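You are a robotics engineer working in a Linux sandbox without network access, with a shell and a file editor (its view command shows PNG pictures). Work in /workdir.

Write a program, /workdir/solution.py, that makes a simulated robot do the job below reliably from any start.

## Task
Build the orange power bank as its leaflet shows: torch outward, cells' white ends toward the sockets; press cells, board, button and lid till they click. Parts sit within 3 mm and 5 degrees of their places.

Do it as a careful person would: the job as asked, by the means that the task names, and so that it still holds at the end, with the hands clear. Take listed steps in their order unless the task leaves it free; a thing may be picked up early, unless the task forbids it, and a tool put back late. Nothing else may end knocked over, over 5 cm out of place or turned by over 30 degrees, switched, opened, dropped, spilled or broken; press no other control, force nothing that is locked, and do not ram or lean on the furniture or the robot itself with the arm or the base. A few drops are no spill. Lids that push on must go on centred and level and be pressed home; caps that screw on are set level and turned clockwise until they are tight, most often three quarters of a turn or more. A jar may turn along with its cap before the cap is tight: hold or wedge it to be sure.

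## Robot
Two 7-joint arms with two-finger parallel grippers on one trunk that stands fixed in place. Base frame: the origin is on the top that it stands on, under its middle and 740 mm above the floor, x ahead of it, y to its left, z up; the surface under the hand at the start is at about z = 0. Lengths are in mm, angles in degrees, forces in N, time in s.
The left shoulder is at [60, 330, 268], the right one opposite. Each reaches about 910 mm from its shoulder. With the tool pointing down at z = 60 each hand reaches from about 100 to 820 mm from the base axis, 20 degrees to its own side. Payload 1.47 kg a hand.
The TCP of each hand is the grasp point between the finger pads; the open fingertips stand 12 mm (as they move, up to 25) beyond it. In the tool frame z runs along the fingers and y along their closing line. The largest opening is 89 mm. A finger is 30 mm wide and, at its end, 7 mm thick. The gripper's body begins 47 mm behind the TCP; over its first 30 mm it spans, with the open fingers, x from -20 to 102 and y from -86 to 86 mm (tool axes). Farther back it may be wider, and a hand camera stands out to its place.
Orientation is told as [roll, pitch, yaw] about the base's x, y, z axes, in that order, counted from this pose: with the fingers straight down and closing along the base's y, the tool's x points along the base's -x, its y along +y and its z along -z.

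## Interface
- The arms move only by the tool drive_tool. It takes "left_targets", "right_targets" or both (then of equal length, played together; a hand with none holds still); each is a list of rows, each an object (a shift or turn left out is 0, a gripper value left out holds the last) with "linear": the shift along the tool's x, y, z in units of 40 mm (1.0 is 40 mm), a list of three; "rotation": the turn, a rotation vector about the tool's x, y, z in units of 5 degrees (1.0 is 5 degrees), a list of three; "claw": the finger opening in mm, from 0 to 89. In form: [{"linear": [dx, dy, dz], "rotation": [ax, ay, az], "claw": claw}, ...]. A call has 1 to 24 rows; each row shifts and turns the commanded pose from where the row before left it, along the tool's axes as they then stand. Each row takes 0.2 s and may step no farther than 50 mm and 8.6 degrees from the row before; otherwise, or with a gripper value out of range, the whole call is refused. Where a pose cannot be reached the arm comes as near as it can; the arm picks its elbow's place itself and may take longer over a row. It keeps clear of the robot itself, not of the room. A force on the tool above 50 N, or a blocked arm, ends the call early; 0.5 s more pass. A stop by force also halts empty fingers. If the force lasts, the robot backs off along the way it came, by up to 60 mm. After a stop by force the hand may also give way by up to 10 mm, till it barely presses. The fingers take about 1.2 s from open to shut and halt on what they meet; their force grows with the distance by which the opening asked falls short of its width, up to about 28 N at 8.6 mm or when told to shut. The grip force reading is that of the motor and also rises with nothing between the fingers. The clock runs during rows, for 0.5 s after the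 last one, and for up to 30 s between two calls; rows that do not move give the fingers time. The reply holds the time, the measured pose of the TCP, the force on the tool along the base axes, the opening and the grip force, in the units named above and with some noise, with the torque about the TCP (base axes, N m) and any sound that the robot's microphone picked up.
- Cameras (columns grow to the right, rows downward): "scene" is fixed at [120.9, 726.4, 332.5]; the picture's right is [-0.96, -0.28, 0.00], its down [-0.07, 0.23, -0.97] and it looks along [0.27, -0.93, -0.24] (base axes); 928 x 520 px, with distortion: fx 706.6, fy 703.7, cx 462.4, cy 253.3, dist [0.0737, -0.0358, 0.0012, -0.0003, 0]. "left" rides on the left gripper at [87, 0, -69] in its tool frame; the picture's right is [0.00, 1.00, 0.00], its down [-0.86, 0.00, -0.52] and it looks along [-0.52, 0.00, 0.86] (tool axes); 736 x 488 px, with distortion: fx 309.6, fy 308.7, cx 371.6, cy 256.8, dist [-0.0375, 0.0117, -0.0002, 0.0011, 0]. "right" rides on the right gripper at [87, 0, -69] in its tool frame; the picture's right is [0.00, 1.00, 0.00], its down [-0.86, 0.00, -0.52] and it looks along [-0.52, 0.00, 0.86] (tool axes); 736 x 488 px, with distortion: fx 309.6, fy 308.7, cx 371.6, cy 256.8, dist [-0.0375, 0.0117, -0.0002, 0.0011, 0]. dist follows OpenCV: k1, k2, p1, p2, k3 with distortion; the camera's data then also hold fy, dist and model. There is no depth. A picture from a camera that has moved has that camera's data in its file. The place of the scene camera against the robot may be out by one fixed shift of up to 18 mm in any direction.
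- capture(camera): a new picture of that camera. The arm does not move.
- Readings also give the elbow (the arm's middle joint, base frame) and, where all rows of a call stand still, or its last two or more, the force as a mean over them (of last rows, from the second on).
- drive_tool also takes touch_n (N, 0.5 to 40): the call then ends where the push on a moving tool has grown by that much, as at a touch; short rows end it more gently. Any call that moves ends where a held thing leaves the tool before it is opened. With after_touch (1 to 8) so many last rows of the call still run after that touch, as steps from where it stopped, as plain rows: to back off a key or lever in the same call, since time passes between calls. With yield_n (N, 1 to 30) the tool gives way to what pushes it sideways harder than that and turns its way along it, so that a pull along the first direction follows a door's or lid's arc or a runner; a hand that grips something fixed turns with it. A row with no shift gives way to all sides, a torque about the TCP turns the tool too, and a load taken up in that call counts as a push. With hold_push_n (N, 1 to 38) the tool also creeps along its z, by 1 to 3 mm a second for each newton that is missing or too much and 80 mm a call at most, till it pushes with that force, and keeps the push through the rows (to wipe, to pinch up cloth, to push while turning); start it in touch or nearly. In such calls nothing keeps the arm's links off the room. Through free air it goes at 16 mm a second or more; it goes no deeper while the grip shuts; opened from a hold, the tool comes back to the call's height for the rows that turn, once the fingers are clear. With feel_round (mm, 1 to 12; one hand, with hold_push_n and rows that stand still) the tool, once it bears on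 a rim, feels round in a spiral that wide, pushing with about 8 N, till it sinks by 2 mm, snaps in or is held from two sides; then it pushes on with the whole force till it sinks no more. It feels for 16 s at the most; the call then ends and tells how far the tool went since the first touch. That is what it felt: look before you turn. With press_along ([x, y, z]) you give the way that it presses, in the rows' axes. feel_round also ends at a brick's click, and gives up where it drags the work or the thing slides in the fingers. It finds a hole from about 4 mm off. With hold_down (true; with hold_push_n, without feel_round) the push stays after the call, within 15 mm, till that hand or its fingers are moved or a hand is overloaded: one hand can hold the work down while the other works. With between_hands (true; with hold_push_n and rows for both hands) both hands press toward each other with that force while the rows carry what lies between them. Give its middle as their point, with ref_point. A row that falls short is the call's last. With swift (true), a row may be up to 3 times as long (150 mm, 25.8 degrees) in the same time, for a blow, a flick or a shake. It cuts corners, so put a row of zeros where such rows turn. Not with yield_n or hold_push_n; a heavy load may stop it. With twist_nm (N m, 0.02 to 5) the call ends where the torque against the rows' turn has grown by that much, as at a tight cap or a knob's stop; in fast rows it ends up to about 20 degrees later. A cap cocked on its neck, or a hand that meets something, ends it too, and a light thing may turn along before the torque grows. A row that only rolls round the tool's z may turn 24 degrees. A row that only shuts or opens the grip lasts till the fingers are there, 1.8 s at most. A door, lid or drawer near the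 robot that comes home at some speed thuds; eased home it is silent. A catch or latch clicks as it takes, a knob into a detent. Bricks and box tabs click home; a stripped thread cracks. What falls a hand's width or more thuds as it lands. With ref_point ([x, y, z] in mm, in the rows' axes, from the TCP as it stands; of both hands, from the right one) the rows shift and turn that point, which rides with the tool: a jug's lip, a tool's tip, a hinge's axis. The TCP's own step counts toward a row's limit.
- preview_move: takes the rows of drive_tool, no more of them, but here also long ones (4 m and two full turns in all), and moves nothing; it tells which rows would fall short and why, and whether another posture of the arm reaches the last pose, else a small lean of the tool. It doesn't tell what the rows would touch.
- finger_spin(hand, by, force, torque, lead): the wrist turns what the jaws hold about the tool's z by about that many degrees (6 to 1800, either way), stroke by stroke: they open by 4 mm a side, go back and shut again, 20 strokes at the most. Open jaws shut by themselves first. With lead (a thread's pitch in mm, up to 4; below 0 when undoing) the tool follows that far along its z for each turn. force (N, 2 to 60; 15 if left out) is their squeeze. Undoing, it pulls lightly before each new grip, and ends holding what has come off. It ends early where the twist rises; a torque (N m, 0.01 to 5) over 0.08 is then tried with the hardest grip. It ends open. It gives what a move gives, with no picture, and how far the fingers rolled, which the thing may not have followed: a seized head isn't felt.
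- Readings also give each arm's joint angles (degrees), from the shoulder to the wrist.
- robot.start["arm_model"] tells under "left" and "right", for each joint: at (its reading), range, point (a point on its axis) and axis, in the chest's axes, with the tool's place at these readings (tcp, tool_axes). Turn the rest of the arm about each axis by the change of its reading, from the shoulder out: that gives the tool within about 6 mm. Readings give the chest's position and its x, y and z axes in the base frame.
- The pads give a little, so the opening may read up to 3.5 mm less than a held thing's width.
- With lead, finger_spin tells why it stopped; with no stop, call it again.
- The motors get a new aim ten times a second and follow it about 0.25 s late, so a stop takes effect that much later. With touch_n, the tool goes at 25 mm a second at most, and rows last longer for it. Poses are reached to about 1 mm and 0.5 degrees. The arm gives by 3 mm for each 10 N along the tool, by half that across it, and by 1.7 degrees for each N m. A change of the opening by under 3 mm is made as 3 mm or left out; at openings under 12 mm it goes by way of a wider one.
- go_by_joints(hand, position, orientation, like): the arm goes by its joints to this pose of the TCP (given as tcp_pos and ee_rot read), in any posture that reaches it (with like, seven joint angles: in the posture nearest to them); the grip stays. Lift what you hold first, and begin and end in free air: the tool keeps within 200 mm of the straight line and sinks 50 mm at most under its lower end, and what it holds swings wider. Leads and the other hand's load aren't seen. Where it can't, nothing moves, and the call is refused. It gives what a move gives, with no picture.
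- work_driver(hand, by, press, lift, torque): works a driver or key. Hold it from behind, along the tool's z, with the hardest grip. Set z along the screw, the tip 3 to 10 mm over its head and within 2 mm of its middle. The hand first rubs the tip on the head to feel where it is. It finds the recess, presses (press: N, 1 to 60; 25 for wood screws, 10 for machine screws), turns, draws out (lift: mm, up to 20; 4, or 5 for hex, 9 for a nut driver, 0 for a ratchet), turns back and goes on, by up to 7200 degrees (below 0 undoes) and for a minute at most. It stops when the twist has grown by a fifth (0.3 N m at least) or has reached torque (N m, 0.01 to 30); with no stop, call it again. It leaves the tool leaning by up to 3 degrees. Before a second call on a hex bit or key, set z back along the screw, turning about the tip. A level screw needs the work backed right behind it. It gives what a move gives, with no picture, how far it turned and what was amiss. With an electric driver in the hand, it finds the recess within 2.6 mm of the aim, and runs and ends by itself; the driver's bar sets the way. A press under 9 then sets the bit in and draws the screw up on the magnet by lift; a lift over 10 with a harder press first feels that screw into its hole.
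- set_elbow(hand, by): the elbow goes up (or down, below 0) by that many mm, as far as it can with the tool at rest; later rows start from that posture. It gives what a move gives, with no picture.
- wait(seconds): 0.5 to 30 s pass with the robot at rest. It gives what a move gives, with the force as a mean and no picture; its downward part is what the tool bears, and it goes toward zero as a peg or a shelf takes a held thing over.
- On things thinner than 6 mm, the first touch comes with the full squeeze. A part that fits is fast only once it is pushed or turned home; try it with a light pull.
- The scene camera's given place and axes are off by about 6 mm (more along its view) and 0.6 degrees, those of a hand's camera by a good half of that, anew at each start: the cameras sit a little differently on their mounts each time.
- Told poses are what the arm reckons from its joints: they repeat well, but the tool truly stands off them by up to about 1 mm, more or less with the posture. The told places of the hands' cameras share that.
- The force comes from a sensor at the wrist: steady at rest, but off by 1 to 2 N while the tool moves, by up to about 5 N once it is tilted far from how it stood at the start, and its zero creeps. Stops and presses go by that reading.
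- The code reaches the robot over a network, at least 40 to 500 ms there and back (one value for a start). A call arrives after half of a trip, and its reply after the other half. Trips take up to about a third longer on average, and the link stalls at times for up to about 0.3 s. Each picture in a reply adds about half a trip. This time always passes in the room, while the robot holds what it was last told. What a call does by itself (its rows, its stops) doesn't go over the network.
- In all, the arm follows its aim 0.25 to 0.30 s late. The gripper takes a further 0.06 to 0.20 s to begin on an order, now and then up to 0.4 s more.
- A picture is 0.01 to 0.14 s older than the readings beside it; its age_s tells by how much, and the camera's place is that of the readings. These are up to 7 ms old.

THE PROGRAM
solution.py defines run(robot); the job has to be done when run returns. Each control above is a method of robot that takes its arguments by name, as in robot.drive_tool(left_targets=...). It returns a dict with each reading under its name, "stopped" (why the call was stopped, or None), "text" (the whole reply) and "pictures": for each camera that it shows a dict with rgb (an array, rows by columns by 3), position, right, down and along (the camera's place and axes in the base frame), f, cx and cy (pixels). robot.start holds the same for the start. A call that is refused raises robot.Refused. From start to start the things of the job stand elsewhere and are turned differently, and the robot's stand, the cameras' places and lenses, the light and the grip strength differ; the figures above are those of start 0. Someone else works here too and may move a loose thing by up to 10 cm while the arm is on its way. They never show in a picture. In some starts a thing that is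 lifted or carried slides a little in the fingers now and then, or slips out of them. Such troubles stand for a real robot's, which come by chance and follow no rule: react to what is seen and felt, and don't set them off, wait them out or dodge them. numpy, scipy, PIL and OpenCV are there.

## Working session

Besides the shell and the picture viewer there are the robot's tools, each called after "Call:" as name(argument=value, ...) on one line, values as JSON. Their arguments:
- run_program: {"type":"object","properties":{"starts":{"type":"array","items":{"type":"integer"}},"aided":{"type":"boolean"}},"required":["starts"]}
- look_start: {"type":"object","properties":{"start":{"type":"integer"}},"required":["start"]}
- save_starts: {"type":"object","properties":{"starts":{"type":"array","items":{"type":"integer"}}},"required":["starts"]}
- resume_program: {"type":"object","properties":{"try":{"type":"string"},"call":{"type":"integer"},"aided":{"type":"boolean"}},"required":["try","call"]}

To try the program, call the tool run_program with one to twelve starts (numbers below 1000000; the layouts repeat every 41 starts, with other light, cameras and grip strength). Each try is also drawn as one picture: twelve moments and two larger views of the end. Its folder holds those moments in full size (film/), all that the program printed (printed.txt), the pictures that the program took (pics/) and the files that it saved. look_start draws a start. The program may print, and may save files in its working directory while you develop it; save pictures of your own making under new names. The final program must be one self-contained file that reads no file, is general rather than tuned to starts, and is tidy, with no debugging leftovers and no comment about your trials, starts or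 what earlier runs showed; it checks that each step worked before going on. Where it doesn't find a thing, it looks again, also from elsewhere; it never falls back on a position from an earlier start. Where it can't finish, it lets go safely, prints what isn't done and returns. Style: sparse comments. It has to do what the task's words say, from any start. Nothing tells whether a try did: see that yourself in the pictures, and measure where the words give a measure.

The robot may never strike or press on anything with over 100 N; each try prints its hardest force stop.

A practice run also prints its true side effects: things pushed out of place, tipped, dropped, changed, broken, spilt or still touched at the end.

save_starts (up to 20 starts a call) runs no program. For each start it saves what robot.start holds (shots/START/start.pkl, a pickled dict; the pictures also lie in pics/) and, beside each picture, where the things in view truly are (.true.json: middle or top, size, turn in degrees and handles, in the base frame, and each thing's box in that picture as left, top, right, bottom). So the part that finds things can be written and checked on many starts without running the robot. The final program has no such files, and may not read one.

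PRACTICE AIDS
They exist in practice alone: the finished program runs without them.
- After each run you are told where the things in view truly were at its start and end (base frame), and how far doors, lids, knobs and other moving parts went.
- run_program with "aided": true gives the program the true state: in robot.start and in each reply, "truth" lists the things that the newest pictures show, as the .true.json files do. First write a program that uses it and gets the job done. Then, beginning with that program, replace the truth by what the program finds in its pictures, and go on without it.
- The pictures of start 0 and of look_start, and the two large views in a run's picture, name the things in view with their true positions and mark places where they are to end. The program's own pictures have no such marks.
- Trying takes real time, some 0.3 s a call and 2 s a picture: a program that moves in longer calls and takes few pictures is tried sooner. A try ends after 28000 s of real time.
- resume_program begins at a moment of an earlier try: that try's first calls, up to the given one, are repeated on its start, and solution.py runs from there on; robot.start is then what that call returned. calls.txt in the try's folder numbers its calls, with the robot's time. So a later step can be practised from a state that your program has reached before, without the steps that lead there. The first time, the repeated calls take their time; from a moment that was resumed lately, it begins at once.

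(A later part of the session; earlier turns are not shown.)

```bash
cd /workdir; sed -n 275,600p src/f_job.py
```

```text
                               for w in (max(grasp.width + slack, 14) for slack in ((7,) if grasp.probe else (12, 6))))
            gap = min(gap, finger_room(tool, grasp.width, things, (0,)) + 1) if thing.stray else gap
            if price < best.cost and gap > 1.2 - 0.3 * grasp.probe:
                cost, posture = self.posture(hand, tool, opening, self.joints(hand))
                cost += price + 8 * max(0, 3 - gap) + 80 * max(0, 1.2 - gap) + 120 * grasp.probe * max(0, abs(tool[2, 1]) - 0.05)
                if cost < best.cost:
                    best = Reach(cost, pose, posture, opening, 0)
        return best

    def reach_place(self, hand, places, thing, hold, width, near):
        """The easiest of some (pose, price) places for a part held with the tool at this pose in its frame."""
        best, opening, things = NO_REACH, max(width + 4.5, 12), self.around(thing)
        for pose, price in places:
            tool = pose @ hold
            lift = least_lift(thing.kind, tool, opening, things)
            price += 3 * lift + 14 * max(0, lift - 6.5)
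            if price < best.cost:
                cost, posture = self.posture(hand, raised(tool, lift), opening, near)
                if cost + price < best.cost:
                    best = Reach(cost + price, pose, posture, opening, lift)
        return best

    def seats(self, kind, seat):
        return [(self.shell.pose @ seat @ twin, price) for twin, price in twins_of(kind)[:1 if kind == "button" else None]]

    def plan(self, things, places, direct=True):
        best = Plan(np.inf, *[None] * 5)
        for grasp in sorted(grasps_of(things[0].kind), key=lambda g: g.price) if places else ():
            for hand, thing in itertools.product(HANDS, things):
                apart = self.shell.shape.distance(apply(inv(self.shell.pose) @ thing.pose, thing.shape.corners)).min()
                price = grasp.price + 15 * (hand != self.hand) + np.clip(apart, 0, 30)
                if price < best.cost and (grasp.direct or not direct):
                    pick = self.reach_part(hand, thing, grasp)
                    if price + pick.cost < best.cost:
                        put = self.reach_place(hand, places, thing, grasp.pose, grasp.width, pick.posture)
                        if price + pick.cost + put.cost < best.cost:
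                            best = Plan(price + pick.cost + put.cost, hand, thing, grasp, pick, put)
        return best

    def is_free(self, thing, pose, gap):
        outline = apply(pose, thing.shape.points[::3])
        nearest_first = sorted(self.around(thing), key=lambda t: norm((t.pose - pose)[:2, 3]))
        return (outline[:, 0].max() < self.room.front and outline[:, 1].min() > self.room.mat_right
                and all(t.shape.distance(apply(inv(t.pose), outline)).min() > gap for t in nearest_first))

    def free_spots(self, thing):
        """Places on the table where a part would lie apart from all else: roomy ones first, and of those the nearest to the shell."""
        given = []
        for gap, edge in ((24, 90), (14, 40)):
            grid = level_grid(0, (110 + edge, self.room.front - edge), self.room.mat_right + np.array([10 + edge, 640 - edge]), 15).reshape(-1, 3)
            for spot in grid[np.argsort(norm(grid - self.shell.pose[:3, 3]))]:
                poses = [flat(*spot[:2], RESTING.get(thing.kind, 0), yaw_of(self.shell.pose) + a) for a in (0, 180, 90, 270)]
                poses = [T for T in poses if all(norm(spot - known) > 40 for known in given) and self.is_free(thing, T, gap)]
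                if poses:
                    given.append(spot)
                    yield poses

    def is_handy(self, pose, limit=100):
        """Whether every seat can be reached with an upright hand if the shell stands like this."""
        for kind, seat in sorted(self.todo, key=lambda step: -abs(step[1][0, 3])):
            tools = [(hand, pose @ seat @ twin @ grasp.pose, grasp.width + 5) for hand in HANDS for grasp in grasps_of(kind)
                     for twin, _ in twins_of(kind)[:2 if kind == "pad" else 1] if grasp.direct and grasp.price == 0]
            if not any(self.posture(hand, tool, opening, None)[0] < limit for hand, tool, opening in tools):
                return False
        return True

    def is_easy(self, thing):
        return any(self.reach_part(hand, thing, grasp).cost < 90 for grasp in grasps_of(thing.kind) if grasp.direct for hand in HANDS)

    def order_lanes(self):
        """Leaves that lane of a bay for last over which the hand can lean more easily."""
        def effort(step):
            pose = self.shell.pose @ step[1] @ frame(rot=turn_about(0, -LEAN * np.sign(step[1][1, 3])))
            return min(self.posture(hand, pose @ grasp.pose, 23, None)[0] for hand in HANDS for grasp in grasps_of("cell") if grasp.direct)

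        self.todo[:2] = sorted(self.todo[:2], key=effort, reverse=True)

    # ------------------------------------------------------------ handling

    def go(self, hand, posture):
        if np.abs(self.joints(other(hand)) - PARKED[other(hand)]).max() > 6:
            self.travel(other(hand), PARKED[other(hand)])
        self.hand = hand
        self.travel(hand, posture)
        if hand not in self.mount:
            self.calibrate(hand)

    def make_ready(self, hand, opening):
        if hand not in self.mount:
            self.view_from(330, self.room.mat_right + 280, 300, [hand])
        self.claw(hand, opening)

    def hover(self, hand, posture, tool):
        try:
            self.go(hand, posture)
            if not self.open_line(hand, tool):
                raise Barred("the %s hand cannot come down there" % hand)
        except Barred:
            self.barred.append((hand, tool))
            raise

    def take(self, plan):
        hand, thing, grasp = plan.hand, plan.thing, plan.grasp
        thing.pose = plan.pick.pose
        self.make_ready(hand, plan.pick.opening)
        self.hover(hand, plan.pick.posture, thing.pose @ grasp.pose)
        self.claw(hand, plan.pick.opening)
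        seen, self.clicks_before = False, self.clicks
        try:
            self.sight(hand, thing)
            seen = True
            offset = self.grip(hand, thing, grasp, plan.pick.opening)
        except Missing:
            self.lost[thing.part] = thing.pose
            self.misread.append((thing, 0.06 if seen else 0.2))
            self.fumbles += seen
            raise
        self.fumbles = 0
        self.loose = [t for t in self.loose if t is not thing]
        self.load = Load(hand, thing, grasp, offset, self.width(hand))
        self.line(hand, raised(self.aim[hand], 18), 4)
        if self.clicked() and thing is not self.shell:
            self.line(hand, raised(self.aim[hand], -18), 3, touch_n=4)
            self.release(plan.pick.opening)
            self.loose.append(thing)
            raise Barred("the %s has clicked in as it was taken" % thing.part)
        self.line(hand, raised(self.aim[hand], HOVER - 18))

    def grip(self, hand, thing, grasp, opening):
        """Shuts the hovering hand on a part and returns the part's pose in the tool's frame."""
        goal = thing.pose @ grasp.pose
        if thing.stray and finger_room(goal, opening, self.around(thing)) < -0.25 * grasp.probe:
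            raise Barred("the fingers have no room beside the %s" % thing.part)
        self.line(hand, raised(goal, 22))
        if not self.line_up(hand, raised(goal, 0.4 * grasp.probe), (3, 0.8 if thing.kind in SLOTS else 2), 5):
            self.barred.append((hand, goal))
            self.line(hand, raised(goal, HOVER))
            raise Missing("the fingers met something on their way to the %s" % thing.part)
        growth = (tip_of(opening) - tip_of(grasp.width)) * goal[2, 2]
        if grasp.probe and self.line(hand, raised(goal, -grasp.probe - growth), 0.8, rest=1, touch_n=3):
            self.note("table", thing.kind, goal, self.pose(hand), self.force(hand))
            self.line(hand, raised(self.aim[hand], growth - 0.2), rest=1)
        offset = inv(self.pose(hand)) @ thing.pose
        offset[1, 3], offset[:3, :3] = inv(grasp.pose)[1, 3], grasp.pose[:3, :3].T
        for _ in range(3):
            if not self.drive(hand, [{"claw": max(grasp.width - SQUEEZE.get(thing.kind, 9), 0)}, {}, {}]):
                break
        self.note("shut", thing.kind, goal, self.pose(hand), (self.width(hand), self.state[hand + "_grasp_force"], self.force(hand)))
        give = 0.7 if thing.kind != "pad" else 2 if self.state[hand + "_grasp_force"] < 8 else 4.5
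        if abs(self.width(hand) - grasp.width + give) > min(2, 0.5 * grasp.width):
            self.barred.append((hand, goal))
            self.claw(hand, opening)
            self.line(hand, raised(goal, HOVER))
            raise Missing("the fingers did not close on the %s" % thing.part)
        return offset

    def release(self, opening):
        hand, self.load = self.load.hand, None
        for _ in range(2):
            if not self.drive(hand, [{"claw": float(opening)}, {}, {}]):
                break
        self.line(hand, raised(self.aim[hand], 14), 4)
        self.line(hand, raised(self.aim[hand], HOVER - 14))

    def line_up(self, hand, goal, leeway, touch=4):
        """Comes down to a pose, and again if the joints' friction leaves the tool beside it. Tells whether it came freely."""
        aim = goal
        for tries_left in range(3, -1, -1):
            if self.line(hand, aim, 3, rest=1, touch_n=touch):
                return False
            if (np.abs(self.stray(hand, goal)) < leeway).all() or not tries_left:
                return True
            aim = frame(0.7 * (goal - self.pose(hand))[:3, 3] * [1, 1, 0]) @ aim
            self.line(hand, raised(aim, 4), 4)

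    def lower(self, goal, entry, stop):
        """Lowers the load till it touches, or to a height over the goal; a plate feels for its slot. Returns the height."""
        hand = self.load.hand
        if self.line_up(hand, raised(goal, entry), 0.45):
            self.line(hand, raised(self.aim[hand], stop - entry), 1.2, touch_n=4)
        if self.load.thing.kind in SLOTS and self.pose(hand)[2, 3] > goal[2, 3] + 3.5:
            self.note("feel", self.load.thing.kind, goal, self.pose(hand), 0)
            self.drive(hand, [{}, {}], hold_push_n=6, feel_round=3, press_along=(-UP @ goal[:3, :3]).tolist())
            self.aim[hand] = self.pose(hand)
        self.note("down", self.load.thing.kind, goal, self.pose(hand), stop)
        return self.pose(hand)[2, 3] - goal[2, 3]

    def hook_on(self, goal, end):
        """Lowers the lid with one end low, draws that end up to its plate and levels it, so that the other end clears too."""
        def tool(inward, height, pitch):
            return goal @ offset @ frame((end * (93 - inward), 0, height), turn_about(1, end * pitch)) @ flat(-93 * end, 0) @ inv(offset)

        hand, offset = self.load.hand, self.load.offset
        self.line(hand, tool(-2, 22, 3.5), 8)
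        if self.line_up(hand, tool(-2, 15, 3.5), (0.8, 0.4)):
            goal = self.aim[hand] @ inv(tool(-2, 15, 3.5)) @ goal
            if not (self.line(hand, tool(-2, 4.5, 3.5), 1.2, touch_n=4) or self.line(hand, tool(1.2, 4.5, 3.5), 1)):
                self.shell.pose = self.shell.pose @ flat(-1.6 * end, 0)
                if not self.line(hand, tool(2.5, 4.5, 0), 1, touch_n=6):
                    self.line(hand, tool(1.4, -1.5, 0), 1.2, touch_n=4)
        self.note("down", "lid", goal, self.pose(hand), end)
        return self.pose(hand)[2, 3] - goal[2, 3]

    def set_down(self, put):
        load = self.load
        goal = put.pose @ inv(load.offset)
        self.hover(load.hand, put.posture, raised(goal, put.lift))
        self.line(load.hand, raised(goal, 22))
        self.lower(goal, 14, put.lift or -4)
        if load.thing.kind == "shell":
            self.shell.pose = put.pose
        else:
            self.loose.append(load.thing.put_at(put.pose))
            if load.thing.part in self.lost:
                self.lost[load.thing.part] = put.pose
        self.release(max(load.grasp.width + 8, 14))

    def put_back(self):
        """Sets the load down where it came from, or else on a free spot."""
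        load = self.load
        self.rise(load.hand)
        for poses in itertools.islice(itertools.chain([[load.thing.pose]] * (not load.thing.stray), self.free_spots(load.thing)), 20):
            places = [(pose, 0) for pose in poses]
            put = self.reach_place(load.hand, places, load.thing, inv(load.offset), load.grasp.width, self.joints(load.hand))
            if put.posture is not None:
                with contextlib.suppress(Barred):
                    return self.set_down(put)
        for poses in self.free_spots(load.thing):
            tool = frame((poses[0] - self.aim[load.hand] @ load.offset)[:3, 3] * [1, 1, 0]) @ self.aim[load.hand]
            if self.open_line(load.hand, tool):
                self.line(load.hand, tool)
                self.lost[load.thing.part] = tool @ load.offset
                return self.let_down()
        raise Trouble("the %s cannot be set down" % load.thing.kind)

    def relay(self, things, stand=False):
        """Brings one of these parts to a spot where it is easier to take, standing it up if asked. Tells whether it could."""
        first = things[0]
        picks = itertools.product(HANDS, things, [grasp for grasp in grasps_of(first.kind) if grasp.direct or not stand])
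        if all(self.reach_part(*pick) is NO_REACH for pick in picks):
            return False
        for poses in itertools.islice(self.free_spots(first), 30):
            poses = [pose @ first.standing() for pose in poses] if stand else poses
            plan = self.plan(things, [(pose, 0) for pose in poses if self.is_easy(first.put_at(pose))], direct=stand)
            self.note("plan", "relay" + " up" * stand, plan)
            if plan.hand:
                self.take(plan)
                self.set_down(plan.put)
                return True
        return False

    def shift_shell(self, needed=True):
        """Moves the shell, as little as will do, to where all its seats can be reached; best of all out in front of the robot."""
        options = []
        for dx, dy, turn in itertools.product(range(-400, 401, 20), range(-560, 561, 20), range(-90, 91, 15)):
            x, y = self.shell.pose[:2, 3] + (dx, dy)
            if (dx or dy or turn) and 60 < x < self.room.front and 0 < y - self.room.mat_right < 600:
                pose = flat(x, y, 0, yaw_of(self.shell.pose) + turn)
                rear, way = rear_of(self.shell, pose), np.hypot(dx, dy)
                if rear > -20 if needed else rear > 95 and way < 280:
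                    cost = way + 1.5 * abs(turn) + 2.5 * max(0, 130 - rear)
                    options += [(cost + price, gap, effort, pose) for gap, effort, price in SHELL_SITES[:None if needed else 2]]
        for _, gap, effort, pose in sorted(options, key=lambda option: option[0]):
            if self.is_free(self.shell, pose, gap) and self.is_handy(pose, effort):
                plan = self.plan([self.shell], [(pose, 0)])
                self.note("plan", "shell to %d %d %d" % (*pose[:2, 3], yaw_of(pose)), plan)
                if plan.hand:
                    self.take(plan)
                    self.set_down(plan.put)
                    return True
        return False

    def cramp(self, point):
        """How near a point of the table is to the robot, the leaflet or the wall."""
        return (sum(max(0, 210 - norm(point[:2] - t.pose[:2, 3])) for t in FIXTURES) + max(0, 150 - point[0])
                + max(0, point[0] + 70 - self.room.front) + max(0, self.room.mat_right + 70 - point[1]))

    def pushes(self, thing):
        """Pairs of the shut fingers' spot behind a part and a push from there toward free room, best first."""
        corners, standing, options = apply(thing.pose, thing.shape.corners), thing.kind in SLOTS, []
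        x, y, z = middle = (corners.min(0) + corners.max(0)) / 2
        for far, turn in itertools.product((22, 38, 55), range(0, 360, 180 if standing else 45)):
            way = flat(x, y, 2 * z - 7 if standing else max(z - 1.5, 0.5), yaw_of(thing.pose) + turn)
            back, push = apply(inv(way), corners)[:, 0].min(), way[:3, 0] * far
            loss = self.cramp(middle + push) - self.cramp(middle)
            if (standing or loss < 12) and self.is_free(thing, frame(push) @ thing.pose, 10):
                cost = loss + far * (2 if standing else 0.5) + 4 * (turn % 180 > 0) + 4 * (turn % 90 > 0)
                options += [(cost, way @ flat(back - 12, 0, 0, 90), push), (cost + 25, way @ flat(back - 22, 0), push + 4 * unit(push))]
        return [option[1:] for option in sorted(options, key=lambda option: option[0])]

    def shove(self, thing):
        """Pushes a part with the shut fingers, so that a standing plate falls over. Tells whether it could."""
        def fits(tool, push):
            """Whether the fingers come down behind the part, catch it on their way and meet nothing else."""
            way = [frame(part * push + UP) @ tool for part in (0, 0.5, 1)]
            return (all(finger_room(T, 0, self.around(thing)) > 1 for T in way) and finger_room(way[0], 0, [thing]) > 1
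                    and min(finger_room(T, 0, [thing], (0,)) for T in way) < 0)

        for start, push in self.pushes(thing):
            tool = self.point_at(start, [grasp for grasp in POINTING + CORNERING if fits(start @ grasp.pose, push)])
            if tool is not None:
                hand = self.hand
                self.line(hand, raised(tool, 25))
                if self.line(hand, tool, 2, rest=1, touch_n=3):
                    self.line(hand, raised(self.aim[hand], 1))
                self.line(hand, frame(push + 3 * unit(push)) @ self.aim[hand], 2.5, touch_n=8)
                self.line(hand, frame(-5 * unit(push)) @ self.aim[hand], 3)
                self.line(hand, raised(self.aim[hand], HOVER), 8)
                self.lost[thing.part] = frame(push) @ thing.pose
                return True
        return False

    def make_room(self, thing):
        """Takes away a loose part, or the shell, that lies close beside a part. Tells whether it could."""
        def gap(neighbour):
            return neighbour.shape.distance(apply(inv(neighbour.pose) @ thing.pose, thing.shape.points[::3])).min()

        neighbours = [t for t in self.loose + [self.shell] if t.kind not in SLOTS and not beneath(t, thing.pose[None, :3, 3], 0)[0]]
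        return any(self.shift_shell() if t is self.shell else self.relay([t]) for t in sorted(neighbours, key=gap) if t is not thing and gap(t) < 22)

    def fetch(self, kind, seat):
        for _ in range(7):
            things = [thing for thing in self.loose if thing.part == kind]
            in_the_way = [thing for thing in things if beneath(self.shell, apply(thing.pose, thing.shape.points[::5]), 0).any()]
            things = in_the_way or things
            if not things:
```

```bash
cd /workdir; cat src/d_parts.py; sed -n 1,80p src/c_see.py
```

```text
# ---------------------------------------------------------------- parts (x runs from the torch to the sockets)

RIM, FLOOR, PEDESTAL = 11.35, 2.25, 9.1
SLOTS = {"torch plate": -90.45, "contact plate": -16.82, "socket plate": 90.45}
BAYS = (-53.05, 19.45)
LANE = 11.12
CELL_RADIUS, BUTTON_X, BOARD_X = 9.25, 63.07, 71.57
LEAN = 15  # of the hand, to lay a cell in beside its neighbour
STEEP = 57  # of the hand, to take a lying part so that it can be stood up
SIDES = (-1, 1)


def tip_of(opening):
    """How far the fingertips stand beyond the TCP."""
    return np.sqrt(55 ** 2 - (opening / 2 - 9) ** 2) - 30.04


FINGER_SEAT = twist(np.array([0.42, 0.05, -0.55, 0.06, -0.57, 0.02]))


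@functools.lru_cache(40)
def finger_shape(opening):
    tip, half = tip_of(opening), opening / 2 + 0.15
    solids, links = [], []
    for s in SIDES:
        solids += [slab((tip - 38.3, tip - 0.3), (-15.1, 15.1), 4.1, (s * half, s * (half + 1.75)), 1, "black", 3),
                   slab((tip - 40, tip), (-16, 16), 3.1, (s * (half + 1.75), s * (half + 6.75)), 1, "black", 3),
                   box((-7.6, 7.6), (s * (half + 6.75), s * (half + 13.85)), (tip - 10.65, tip - 60), "black")]
        links += [box((-20, 18.5), (s * (half + 3), s * (half + 30)), (tip - 38, tip - 80)),
                  box((-20, 18.5), (s * (half - 1), s * (half + 45)), (tip - 46, tip - 80))]
    return Shape(solids, 1.5, links)


def shell_shape():
    inner = (-20.75, 20.75)
    solids = [box((-94, 94), inner, (0, FLOOR)), box((55.05, 86.1), (-15, 15), (0, PEDESTAL))]
    for s in SIDES:
        solids += [box((-94, 94), (s * 20.75, s * 23.2), (0, RIM)), box((s * 92.2, s * 94), inner, (0, 5.2))]
        solids += [box((t * 92.2, t * 94), (s * 18.1, s * 20.75), (0, RIM)) for t in SIDES]
        y, z = s * 11.35, (1, FLOOR + 0.12)
        for plus, minus in ((-31, -77.15), (41.5, -4.65)):
            solids += [box((plus - 6.55, plus + 6.55), (y - 1.3, y + 1.3), z, "ink"),
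                       box((plus - 1.3, plus + 1.3), (y - 6.55, y + 6.55), z, "ink"),
                       box((minus - 4.27, minus + 4.27), (y - 1.3, y + 1.3), z, "ink")]
    ribs = (((-88.7, -86.1), RIM), ((-20, -18.5), 10), ((-15.13, -13.6), 10), ((52.5, 55.05), RIM), ((86.1, 88.7), PEDESTAL))
    solids += [box(x, inner, (0, top)) for x, top in ribs]
    solids += [box(x, (-1.5, 1.5), (0, RIM)) for x in ((-86.1, -20), (-13.6, 52.5))]
    tabs = [box(x, (s * 6, s * 16), (4, 16)) for x in ((-86.4, -85.6), (52.2, 53.2)) for s in SIDES]
    return Shape(solids, 2.5, tabs)


def lid_shape():
    solids = [box((-94, 94), (-23.2, 23.2), (12.6, 15)), drum(6.88, (14, 15.1), 2, "ink", (BUTTON_X, 0))]
    for s in SIDES:
        solids += [box((-94, 94), (s * 20.75, s * 23.2), (0, 12.6)), box((s * 92.2, s * 94), (-18.1, 18.1), (9, 12.6))]
        solids += [box((t * 92.2, t * 94), (s * 18.1, s * 20.75), (0, 12.6)) for t in SIDES]
    return Shape(solids, 2.0)


def plate_shape(paint):
    return Shape([Solid([(-20.27, 0), (20.27, 0), (20.27, 19.1), (18.37, 21), (-18.37, 21), (-20.27, 19.1)], -1.24, 1.24, 0, paint)], 1.0)


SHAPES = {
    "shell": shell_shape(), "lid": lid_shape(),
    "torch plate": plate_shape("white"), "contact plate": plate_shape("blue"), "socket plate": plate_shape("black"),
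    "cell": Shape([drum(CELL_RADIUS, (-32, 21.2), 0, "green"), drum(CELL_RADIUS + 0.1, (21.2, 32), 0, "white")], 1.5),
    "board": Shape([box((-15.5, 13.6), (-19.5, 19.5), (0, 1.55), "red"), box((-12.05, -4.95), (-3.5, 3.5), (1, 3.6), "ink"),
                    box((-12.9, -6.2), (9.15, 15.8), (1, 5.5), "ink")]
                   + [box((0.1, 15), (s * 2.46, s * 15.5), (1.5, 8.2), "ink") for s in SIDES], 1.0),
    "button": Shape([drum(6.1, (0, 13.5), 2, "yellow")], 1.5),
    "pad": Shape([box((-32, 32), (-19.5, 19.5), (0, 3), "grey")], 1.5),
    "cell rest": Shape([box((-30, 30), (-75, 75), (0, 4), "white")], 3.0, [box((s * 20, s * 27), (-69, 69), (0, 6.5)) for s in SIDES]),
    "plate rest": Shape([box((-52, 52), (-26, 26), (0, 4), "grey")]
                        + [box((x - 4, x + 4), (-23, 23), (0, 10), "grey") for x in (-38, 0, 38)], 3.0),
    "board rest": Shape([box((-24, 24), (-28, 28), (0, 3), "white"), box((-12, 12), (-15, 15), (0, 12.5), "white")], 3.0),
    "pad rest": Shape([box((-35, 35), (-52, 52), (0, 3), "white")]
                      + [box((-29, 29), (y - 14, y + 14), (0, 12.5), "white") for y in (-31, 31)], 3.0),
    "arm base": Shape([drum(65, (0, 14), 2, "white"), drum(54, (0, 300), 2, "white")], 50.0),
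    "mast": Shape([drum(54, (0, 70), 2, "grey")], 50.0, [box((-115, 68), (-28, 28), (82, 112)), drum(27, (70, 400), 2, "grey", sides=8)]),
}

# A part that has fallen over is a kind of its own, with z up. It is righted, or brought a step nearer to that,
# by a turn that takes its -x end down; a part that is let go short of level drops the rest of the way.
HALF_TURN = flat(0, 0, 0, 180)
PLATE_LAID = frame((-10.5, 0, 1.24), turn_about(1, 90))
Fallen = collections.namedtuple("Fallen", "part laid turn marks")
FALLEN = {
    "lying torch plate": Fallen("torch plate", PLATE_LAID, 90, [drum(6.3, (2, 2.6), 2, "ink", (3, 0)), drum(4.6, (2, 2.9), 2, "yellow", (3, 0))]),
    "prone torch plate": Fallen("torch plate", PLATE_LAID @ HALF_TURN, 90, []),
    "lying contact plate": Fallen("contact plate", PLATE_LAID, 90, [box((-2.3, 7.6), (s * 6.1, s * 16.1), (2, 2.6), "ink") for s in SIDES]),
    "lying socket plate": Fallen("socket plate", PLATE_LAID, 90, [box((-2, 4.2), (s * 2.2, s * 15.7), (2, 2.6), "ink") for s in SIDES]),
    "prone board": Fallen("board", frame((0, 0, 8.2), turn_about(1, 180)), 103, []),
    "lying button": Fallen("button", frame((-6.75, 0, 6.1), turn_about(1, 90)), 78, []),
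    "upturned button": Fallen("button", frame((0, 0, 13.5), turn_about(1, 180)), 66, []),
}
SHAPES.update((kind, Shape([solid.moved(f.laid) for solid in SHAPES[f.part].solids] + f.marks, 1.0)) for kind, f in FALLEN.items())
ROUND_TOPPED = Shape([drum(radius, span, 0, "yellow", (0, 6.1)) for radius, span in ((6.1, (-6.75, 5.6)), (5.1, (5.6, 6.75)))], 0.7)
ON_END = frame((0, 10.5, 20.27), turn_about(0, 90))


# ---------------------------------------------------------------- grasps

class Grasp:
    """The tool's pose in a part's frame. Those that are not direct serve only to bring a part to a better spot.

    With a probe, the fingers go up to that much deeper, till they touch what the part lies on."""

    def __init__(self, width, tips, yaw, shift=0.0, lean=0.0, direct=True, price=0.0, probe=0.0, aside=0.0):
        corner = 12.5 * abs(np.sin(np.radians(lean)))
        self.tips = frame((shift, 0, tips + corner)) @ down(0, 0, 0, yaw) @ frame((aside, 0, 0), turn_about(1, lean))
        self.pose = self.tips @ frame((0, 0, -tip_of(width)))
        self.width, self.direct, self.probe = width, direct, probe
        self.price = price + abs(lean) + 0.04 * lean ** 2


def grasps_of(kind):
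    ways, leans = (0, 180), (0, -12, 12, -24, 24)
    if kind in SLOTS:
        return ([Grasp(2.5, tips - abs(lean) / 20, yaw, 0, lean, price=10 * (tips - 11)) for tips in (11, 14) for yaw in (-90, 90) for lean in leans]
                + [Grasp(40.5, 8, yaw, 0, lean, False, 40, 0, lean / 4) for yaw in ways for lean in (0, -20, 20, -32, 32)])
    if kind == "lying button":
        return [Grasp(12.2, 2.8, 0, -4, STEEP)] + [
            Grasp(width, 2, yaw + way, 0, lean, False, abs(aside), 0, aside + 6 * np.sign(lean))
            for width, yaw in ((12.2, 0), (13.5, 90)) for way in ways for lean in leans for aside in ((0, 4 * np.sign(lean)) if lean else (0, -9, 9))]
    if kind == "upturned button":
        return [Grasp(12.2, 2.8, 0, -6, STEEP)] + [Grasp(12.2, 5.5, yaw, 7.5, 0, False) for yaw in ways]
    if kind in FALLEN:
        long, short, shift = (39, 30, 2.5) if kind == "prone board" else (40.5, 21, -1.5)
        return ([Grasp(long, 3.5, 0, shift, STEEP, probe=4.5)]
                + [Grasp(width, 2.8, yaw + way, 0, lean, False, abs(aside), 4.5, aside + 12.5 * np.sign(lean))
                   for width, yaw, reach in ((long, 0, 6), (short, 90, 14)) for way in ways
                   for lean in (0, -15, 15, -30, 30, 45) for aside in (0, -reach, reach)])
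    if kind == "cell":
        return ([Grasp(18.5, -2.2, yaw, shift, 0, price=abs(shift)) for yaw in ways for shift in (0, -13, 13)]
                + [Grasp(18.5, -6, yaw, shift, lean, False, abs(shift)) for yaw in ways for shift in (0, -24, 24)
                   for lean in (0, -18, 18, -32, 32)]
                + [Grasp(64, -5, yaw, 0, lean, False, 10 + abs(aside), 0, aside) for yaw in (-90, 90)
                   for lean, aside in ((0, 0), (0, -9), (0, 9), (-25, 0), (25, 0), (-25, -12), (25, 12))])
    if kind == "board":
        return ([Grasp(31, 3, yaw, -0.7, lean, lean == 0) for yaw in ways for lean in (0, -10, 10)]
                + [Grasp(31, 5, yaw, shift, 0, False, 20) for yaw in ways for shift in (-0.7, 11, 18)]
                + [Grasp(31, 2.5, yaw, 7.5, lean, False, 0, 0, 9 * np.sign(lean)) for yaw in ways for lean in (-20, 20, -32, 32)]
                + [Grasp(30.5, 2.3, yaw, 0, 0, False, 60 + abs(aside), 4.5, aside) for yaw in (-90, 90) for aside in (0, -12, 12)])
    if kind == "button":
        return ([Grasp(12.2, 5.5, yaw, 7.5) for yaw in ways]
                + [Grasp(12.2, 2.5, 0, 0, lean, False) for lean in (0, -18, 18, -32, 32, 45)])
    if kind == "pad":
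        return ([Grasp(39, -3 - abs(lean) / 20, 0, 0, lean) for lean in leans]
                + [Grasp(39, 2.8, 0, shift, 0, True, 60 + abs(shift), 5) for shift in (0, -14, 14)]
                + [Grasp(64, 2.8, 90, 0, 0, False, 70 + abs(aside), 5, aside) for aside in (0, -10, 10)])
    return ([Grasp(46.4, 3, yaw, shift, lean, price=abs(shift)) for yaw in ways for shift in (0, -30, 30) for lean in leans]
            + [Grasp(46.4, tips, yaw, shift, 0, False, abs(shift) + 4 * tips) for tips in (6, 10) for yaw in ways
               for shift in (0, -50, 50, -72, 72) if kind == "lid"])


POINTING = [Grasp(0, 0, yaw, 0, lean) for lean in (0, -12, 12, -24, 24) for yaw in (0, 180)]
CORNERING = [Grasp(0, 0, yaw, 0, lean, aside=10 * np.sign(lean)) for lean in (-12, 12, -24, 24) for yaw in (0, 180)]


def twins_of(kind):
    """Turns that leave a part looking the same, each with a price."""
    if kind == "cell":
        return [(frame(rot=turn_about(0, a)), 2 * abs(a)) for a in (0, -8, 8, -LEAN, LEAN)]
    turns = range(0, 360, 30) if kind in ("button", "upturned button") else (0, 180) if kind == "pad" else (0,)
    return [(flat(0, 0, 0, a), 0) for a in turns]


class Thing:
    """A stray thing may lean on others. Sure is the weight of what has shown which way round it lies."""

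    def __init__(self, kind, pose, stray=False, sure=0.05):
        self.kind, self.pose, self.stray, self.sure, self.shape = kind, pose, stray, sure, SHAPES[kind]
        self.part = FALLEN[kind].part if kind in FALLEN else kind

    def play(self, shift, height, turn):
        """How far off the pose may be, along and about its own axes."""
        half = np.ptp(self.shape.corners, axis=0) / 2
        lean = np.minimum(3 * height, 100 * height / half[[1, 0]]) if self.stray else (0, 4 * (self.kind in SLOTS) + (self.kind == "cell"))
        spin = (0, 1, 1) if self.kind in ("cell", "lying button") else self.part != "button"
        return np.r_[shift, shift, height, np.maximum(np.r_[lean, turn] * spin, 0.02)]

    def grounded(self, pose):
        """A measured pose, kept from sinking into the table. The button is too small to show a slight tilt there."""
        low = apply(pose, self.shape.corners)[:, 2].min()
        if self.part == "button" and low < 2 and tilt_of(pose) < 12:
            return flat(*pose[:2, 3], 0, yaw_of(pose))
        return raised(pose, max(0, -low))

    def foot(self, pose):
        """The middle of the edge that is lowest in this pose."""
        return self.shape.corners[np.argmin(apply(pose, self.shape.corners)[:, 2])] * [1, 0, 1]

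    def standing(self):
        """The pose over a spot in which a fallen part is let go. The board is held higher, to keep the camera off the table."""
        turn = frame(rot=turn_about(1, -FALLEN[self.kind].turn))
        return raised(turn @ frame(-self.foot(turn)), 20 * (self.part == "board"))

    def put_at(self, pose):
        """The thing as it is after it has been let go in this pose."""
        if self.kind not in FALLEN or tilt_of(pose) < 45:
            return Thing(self.kind, pose, sure=self.sure)
        thing = Thing(self.part, pose @ FALLEN[self.kind].laid)
        if self.kind == "upturned button":
            thing = Thing("lying button", thing.pose @ inv(FALLEN["lying button"].laid), sure=1)
        foot, yaw = thing.foot(thing.pose), np.degrees(np.arctan2(-thing.pose[0, 1], thing.pose[1, 1]))
        thing.pose = flat(*apply(thing.pose, foot)[:2], 0, yaw) @ flat(-foot[0], 0)
        return thing


FIXTURES = [Thing("mast", flat(0, 0))] + [Thing("arm base", flat(*SHOULDER[hand][:2])) for hand in HANDS]


class Load:
    """A part in a hand; the offset is its pose in the tool's frame."""

    def __init__(self, hand, thing, grasp, offset, width):
        self.hand, self.thing, self.grasp, self.offset, self.width = hand, thing, grasp, offset, width

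    def balls(self):
        corners = self.thing.shape.corners
        low, high = corners.min(0), corners.max(0)
        spots = [(x, y, low[2] + 4) for x in np.linspace(low[0] + 4, high[0] - 4, 4) for y in (low[1] + 4, high[1] - 4)]
        return [(*p, 5) for p in apply(self.offset, spots)]

    def gone(self, width, grip):
        return width < self.width - min(4, 0.5 * self.width) or grip < 0.8


STEPS = ([(kind, flat(x, 0, FLOOR)) for kind, x in SLOTS.items()]
         + [("cell", flat(x, s * LANE, FLOOR + CELL_RADIUS + 0.2)) for x in BAYS for s in SIDES]
         + [("board", flat(BOARD_X, 0, PEDESTAL)), ("button", flat(BUTTON_X, 0, PEDESTAL + 3.6))]
         + [("pad", flat(x, 0, FLOOR + 2 * CELL_RADIUS + 0.2)) for x in BAYS] + [("lid", flat(0, 0, RIM))])
MISTAKES = {"shell": [HALF_TURN], "cell": [flat(-10.8, 0, 0, 180)]}  # poses that look much alike from afar
RESTING = {"cell": CELL_RADIUS}
RACK = {"torch plate": flat(-38, 0, 4), "contact plate": flat(0, 0, 4), "socket plate": flat(38, 0, 4)}
RESTING_PADS = [Thing("pad", flat(0, 31 * s, 13)) for s in SIDES]
PRESS_SPOTS = {"cell": [(x, 0, CELL_RADIUS) for x in (0, 0, 1, 12, -12)], "board": [(x, 0, 8.2) for x in (0, -8, 4)],
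               "button": [(0, 0, 13.5)] * 2, "lid": [(x, 0, 15) for x in (0, -45, 35)]}

# entry: height over its seat at which a part meets the shell. proud: how far it may stand up when let go.
# slide: the least shift in the fingers that the camera can tell. leeway: how far off it may lie before it is pressed.
Manner = collections.namedtuple("Manner", "entry proud slide leeway nudges")
ROUND_ABOUT = [(0, 0), (0, 0), (1.2, 0), (-1.2, 0), (0, 1.2), (0, -1.2), (2.4, 0), (-2.4, 0)]
ALONG_SLOT = [(0, 0), (0, 3), (0, -3), (0, 0), (0, 6), (0, -6)]
ALONG_BAY = [(0, 0), (1.3, 0), (-1.3, 0), (2.8, 0), (-2.8, 0), (0, 0)]
MANNERS = {kind: Manner(RIM - FLOOR + 2, 5, 3, 3, ALONG_SLOT) for kind in SLOTS}
MANNERS.update(cell=Manner(RIM - FLOOR, 5.5, 2, 4, ALONG_BAY), board=Manner(3.5, 6.3, 2.2, 2.2, ROUND_ABOUT),
               button=Manner(2, 7, 2.5, 2.3, ROUND_ABOUT), pad=Manner(1, 4, np.inf, 2, ROUND_ABOUT),
               lid=Manner(14.5, 2.8, 0.8, 3, [(0, 0), (0, 0), (0, 0.6), (0, -0.6)]))
# ---------------------------------------------------------------- shapes

class Solid:
    """A convex prism: an anticlockwise outline drawn out along one axis."""

    def __init__(self, outline, low, high, axis=2, paint="orange", smooth=False):
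        outline, n = np.asarray(outline, float), len(outline)
        order = np.argsort([(axis + 1) % 3, (axis + 2) % 3, axis])
        side = unit(np.roll(outline, -1, 0) - outline)
        self.corners = np.vstack([np.c_[outline, np.full(n, h)] for h in (low, high)])[:, order]
        self.normals = np.vstack([np.c_[side[:, 1], -side[:, 0], np.zeros(n)], -UP, UP])[:, order]
        self.offsets = (self.corners @ self.normals.T).max(0)
        self.paint = paint
        self.edges = []
        for i in range(n):
            j = (i + 1) % n
            self.edges += [(i, j, i, n, False), (n + i, n + j, i, n + 1, False), (j, n + j, i, j, smooth)]

    def moved(self, T):
        solid = copy.copy(self)
        solid.corners, solid.normals = apply(T, self.corners), self.normals @ T[:3, :3].T
        solid.offsets = (solid.corners @ solid.normals.T).max(0)
        return solid


def box(x, y, z, paint="orange"):
    (x0, x1), (y0, y1) = sorted(x), sorted(y)
    return Solid([(x0, y0), (x1, y0), (x1, y1), (x0, y1)], min(z), max(z), 2, paint)


def drum(radius, span, axis, paint, centre=(0, 0), sides=24):
    a = np.linspace(0, 2 * np.pi, sides, endpoint=False)
    return Solid(radius * np.c_[np.cos(a), np.sin(a)] + centre, *sorted(span), axis, paint, smooth=True)


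def slab(u, v, cut, span, axis, paint, facets=1):
    """A rectangle with its corners cut or rounded, drawn out along an axis."""
    outline = []
    for k, centre in enumerate([(u[1] - cut, v[1] - cut), (u[0] + cut, v[1] - cut), (u[0] + cut, v[0] + cut), (u[1] - cut, v[0] + cut)]):
        a = np.radians(90 * k + np.linspace(0, 90, facets + 1))
        outline += list(centre + cut * np.c_[np.cos(a), np.sin(a)])
    return Solid(outline, *sorted(span), axis, paint, smooth=facets > 1)


class Shape:
    """Solids, with points along those of their edges that can show. Blinds only hide."""

    def __init__(self, solids, spacing=2.0, blinds=()):
        self.solids = solids
        every = list(solids) + list(blinds)
        self.normals = np.vstack([s.normals for s in every])
        self.offsets = np.concatenate([s.offsets for s in every])
        self.firsts = np.cumsum([0] + [len(s.offsets) for s in every[:-1]])
        self.corners = np.vstack([s.corners for s in solids])
        self.hull = np.vstack([s.corners for s in every])
        rows, base = [], 0
        for k, s in enumerate(solids):
            for a, b, f, g, smooth in s.edges:
                count = max(1, int(round(norm(s.corners[a] - s.corners[b]) / spacing)))
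                rows += [(base + a, base + b, self.firsts[k] + f, self.firsts[k] + g, smooth, k, (i + 0.5) / count) for i in range(count)]
            base += len(s.corners)
        rows = np.array(rows)
        a, b, f, g = rows[:, :4].astype(int).T
        points = self.corners[a] + rows[:, 6:] * (self.corners[b] - self.corners[a])
        beside = [self.distance(points + 0.08 * (p * self.normals[f] + q * self.normals[g])) < 0 for p, q in ((1, -1), (-1, 1), (1, 1))]
        keep = ~np.any(beside, 0)
        self.ends, self.share, self.points = np.c_[a, b][keep], rows[keep, 6:], points[keep]
        self.tangents = unit(self.corners[b] - self.corners[a])[keep]
        self.faces = np.stack([self.normals[f], self.normals[g]], 1)[keep]
        self.smooth = rows[keep, 4] > 0
        self.paints = np.array([s.paint for s in solids])[rows[keep, 5].astype(int)]

    def distance(self, points):
        return np.maximum.reduceat(points @ self.normals.T - self.offsets, self.firsts, 1).min(1)

    def hides(self, eye, points, margin=-0.05):
        """Whether the shape, grown by the margin, stands between the eye and each point."""
        out = (points @ self.normals.T - self.offsets - margin).astype(np.float32)
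        rate = ((eye - points) @ self.normals.T).astype(np.float32)
        rate[rate == 0] = 1e-6
```

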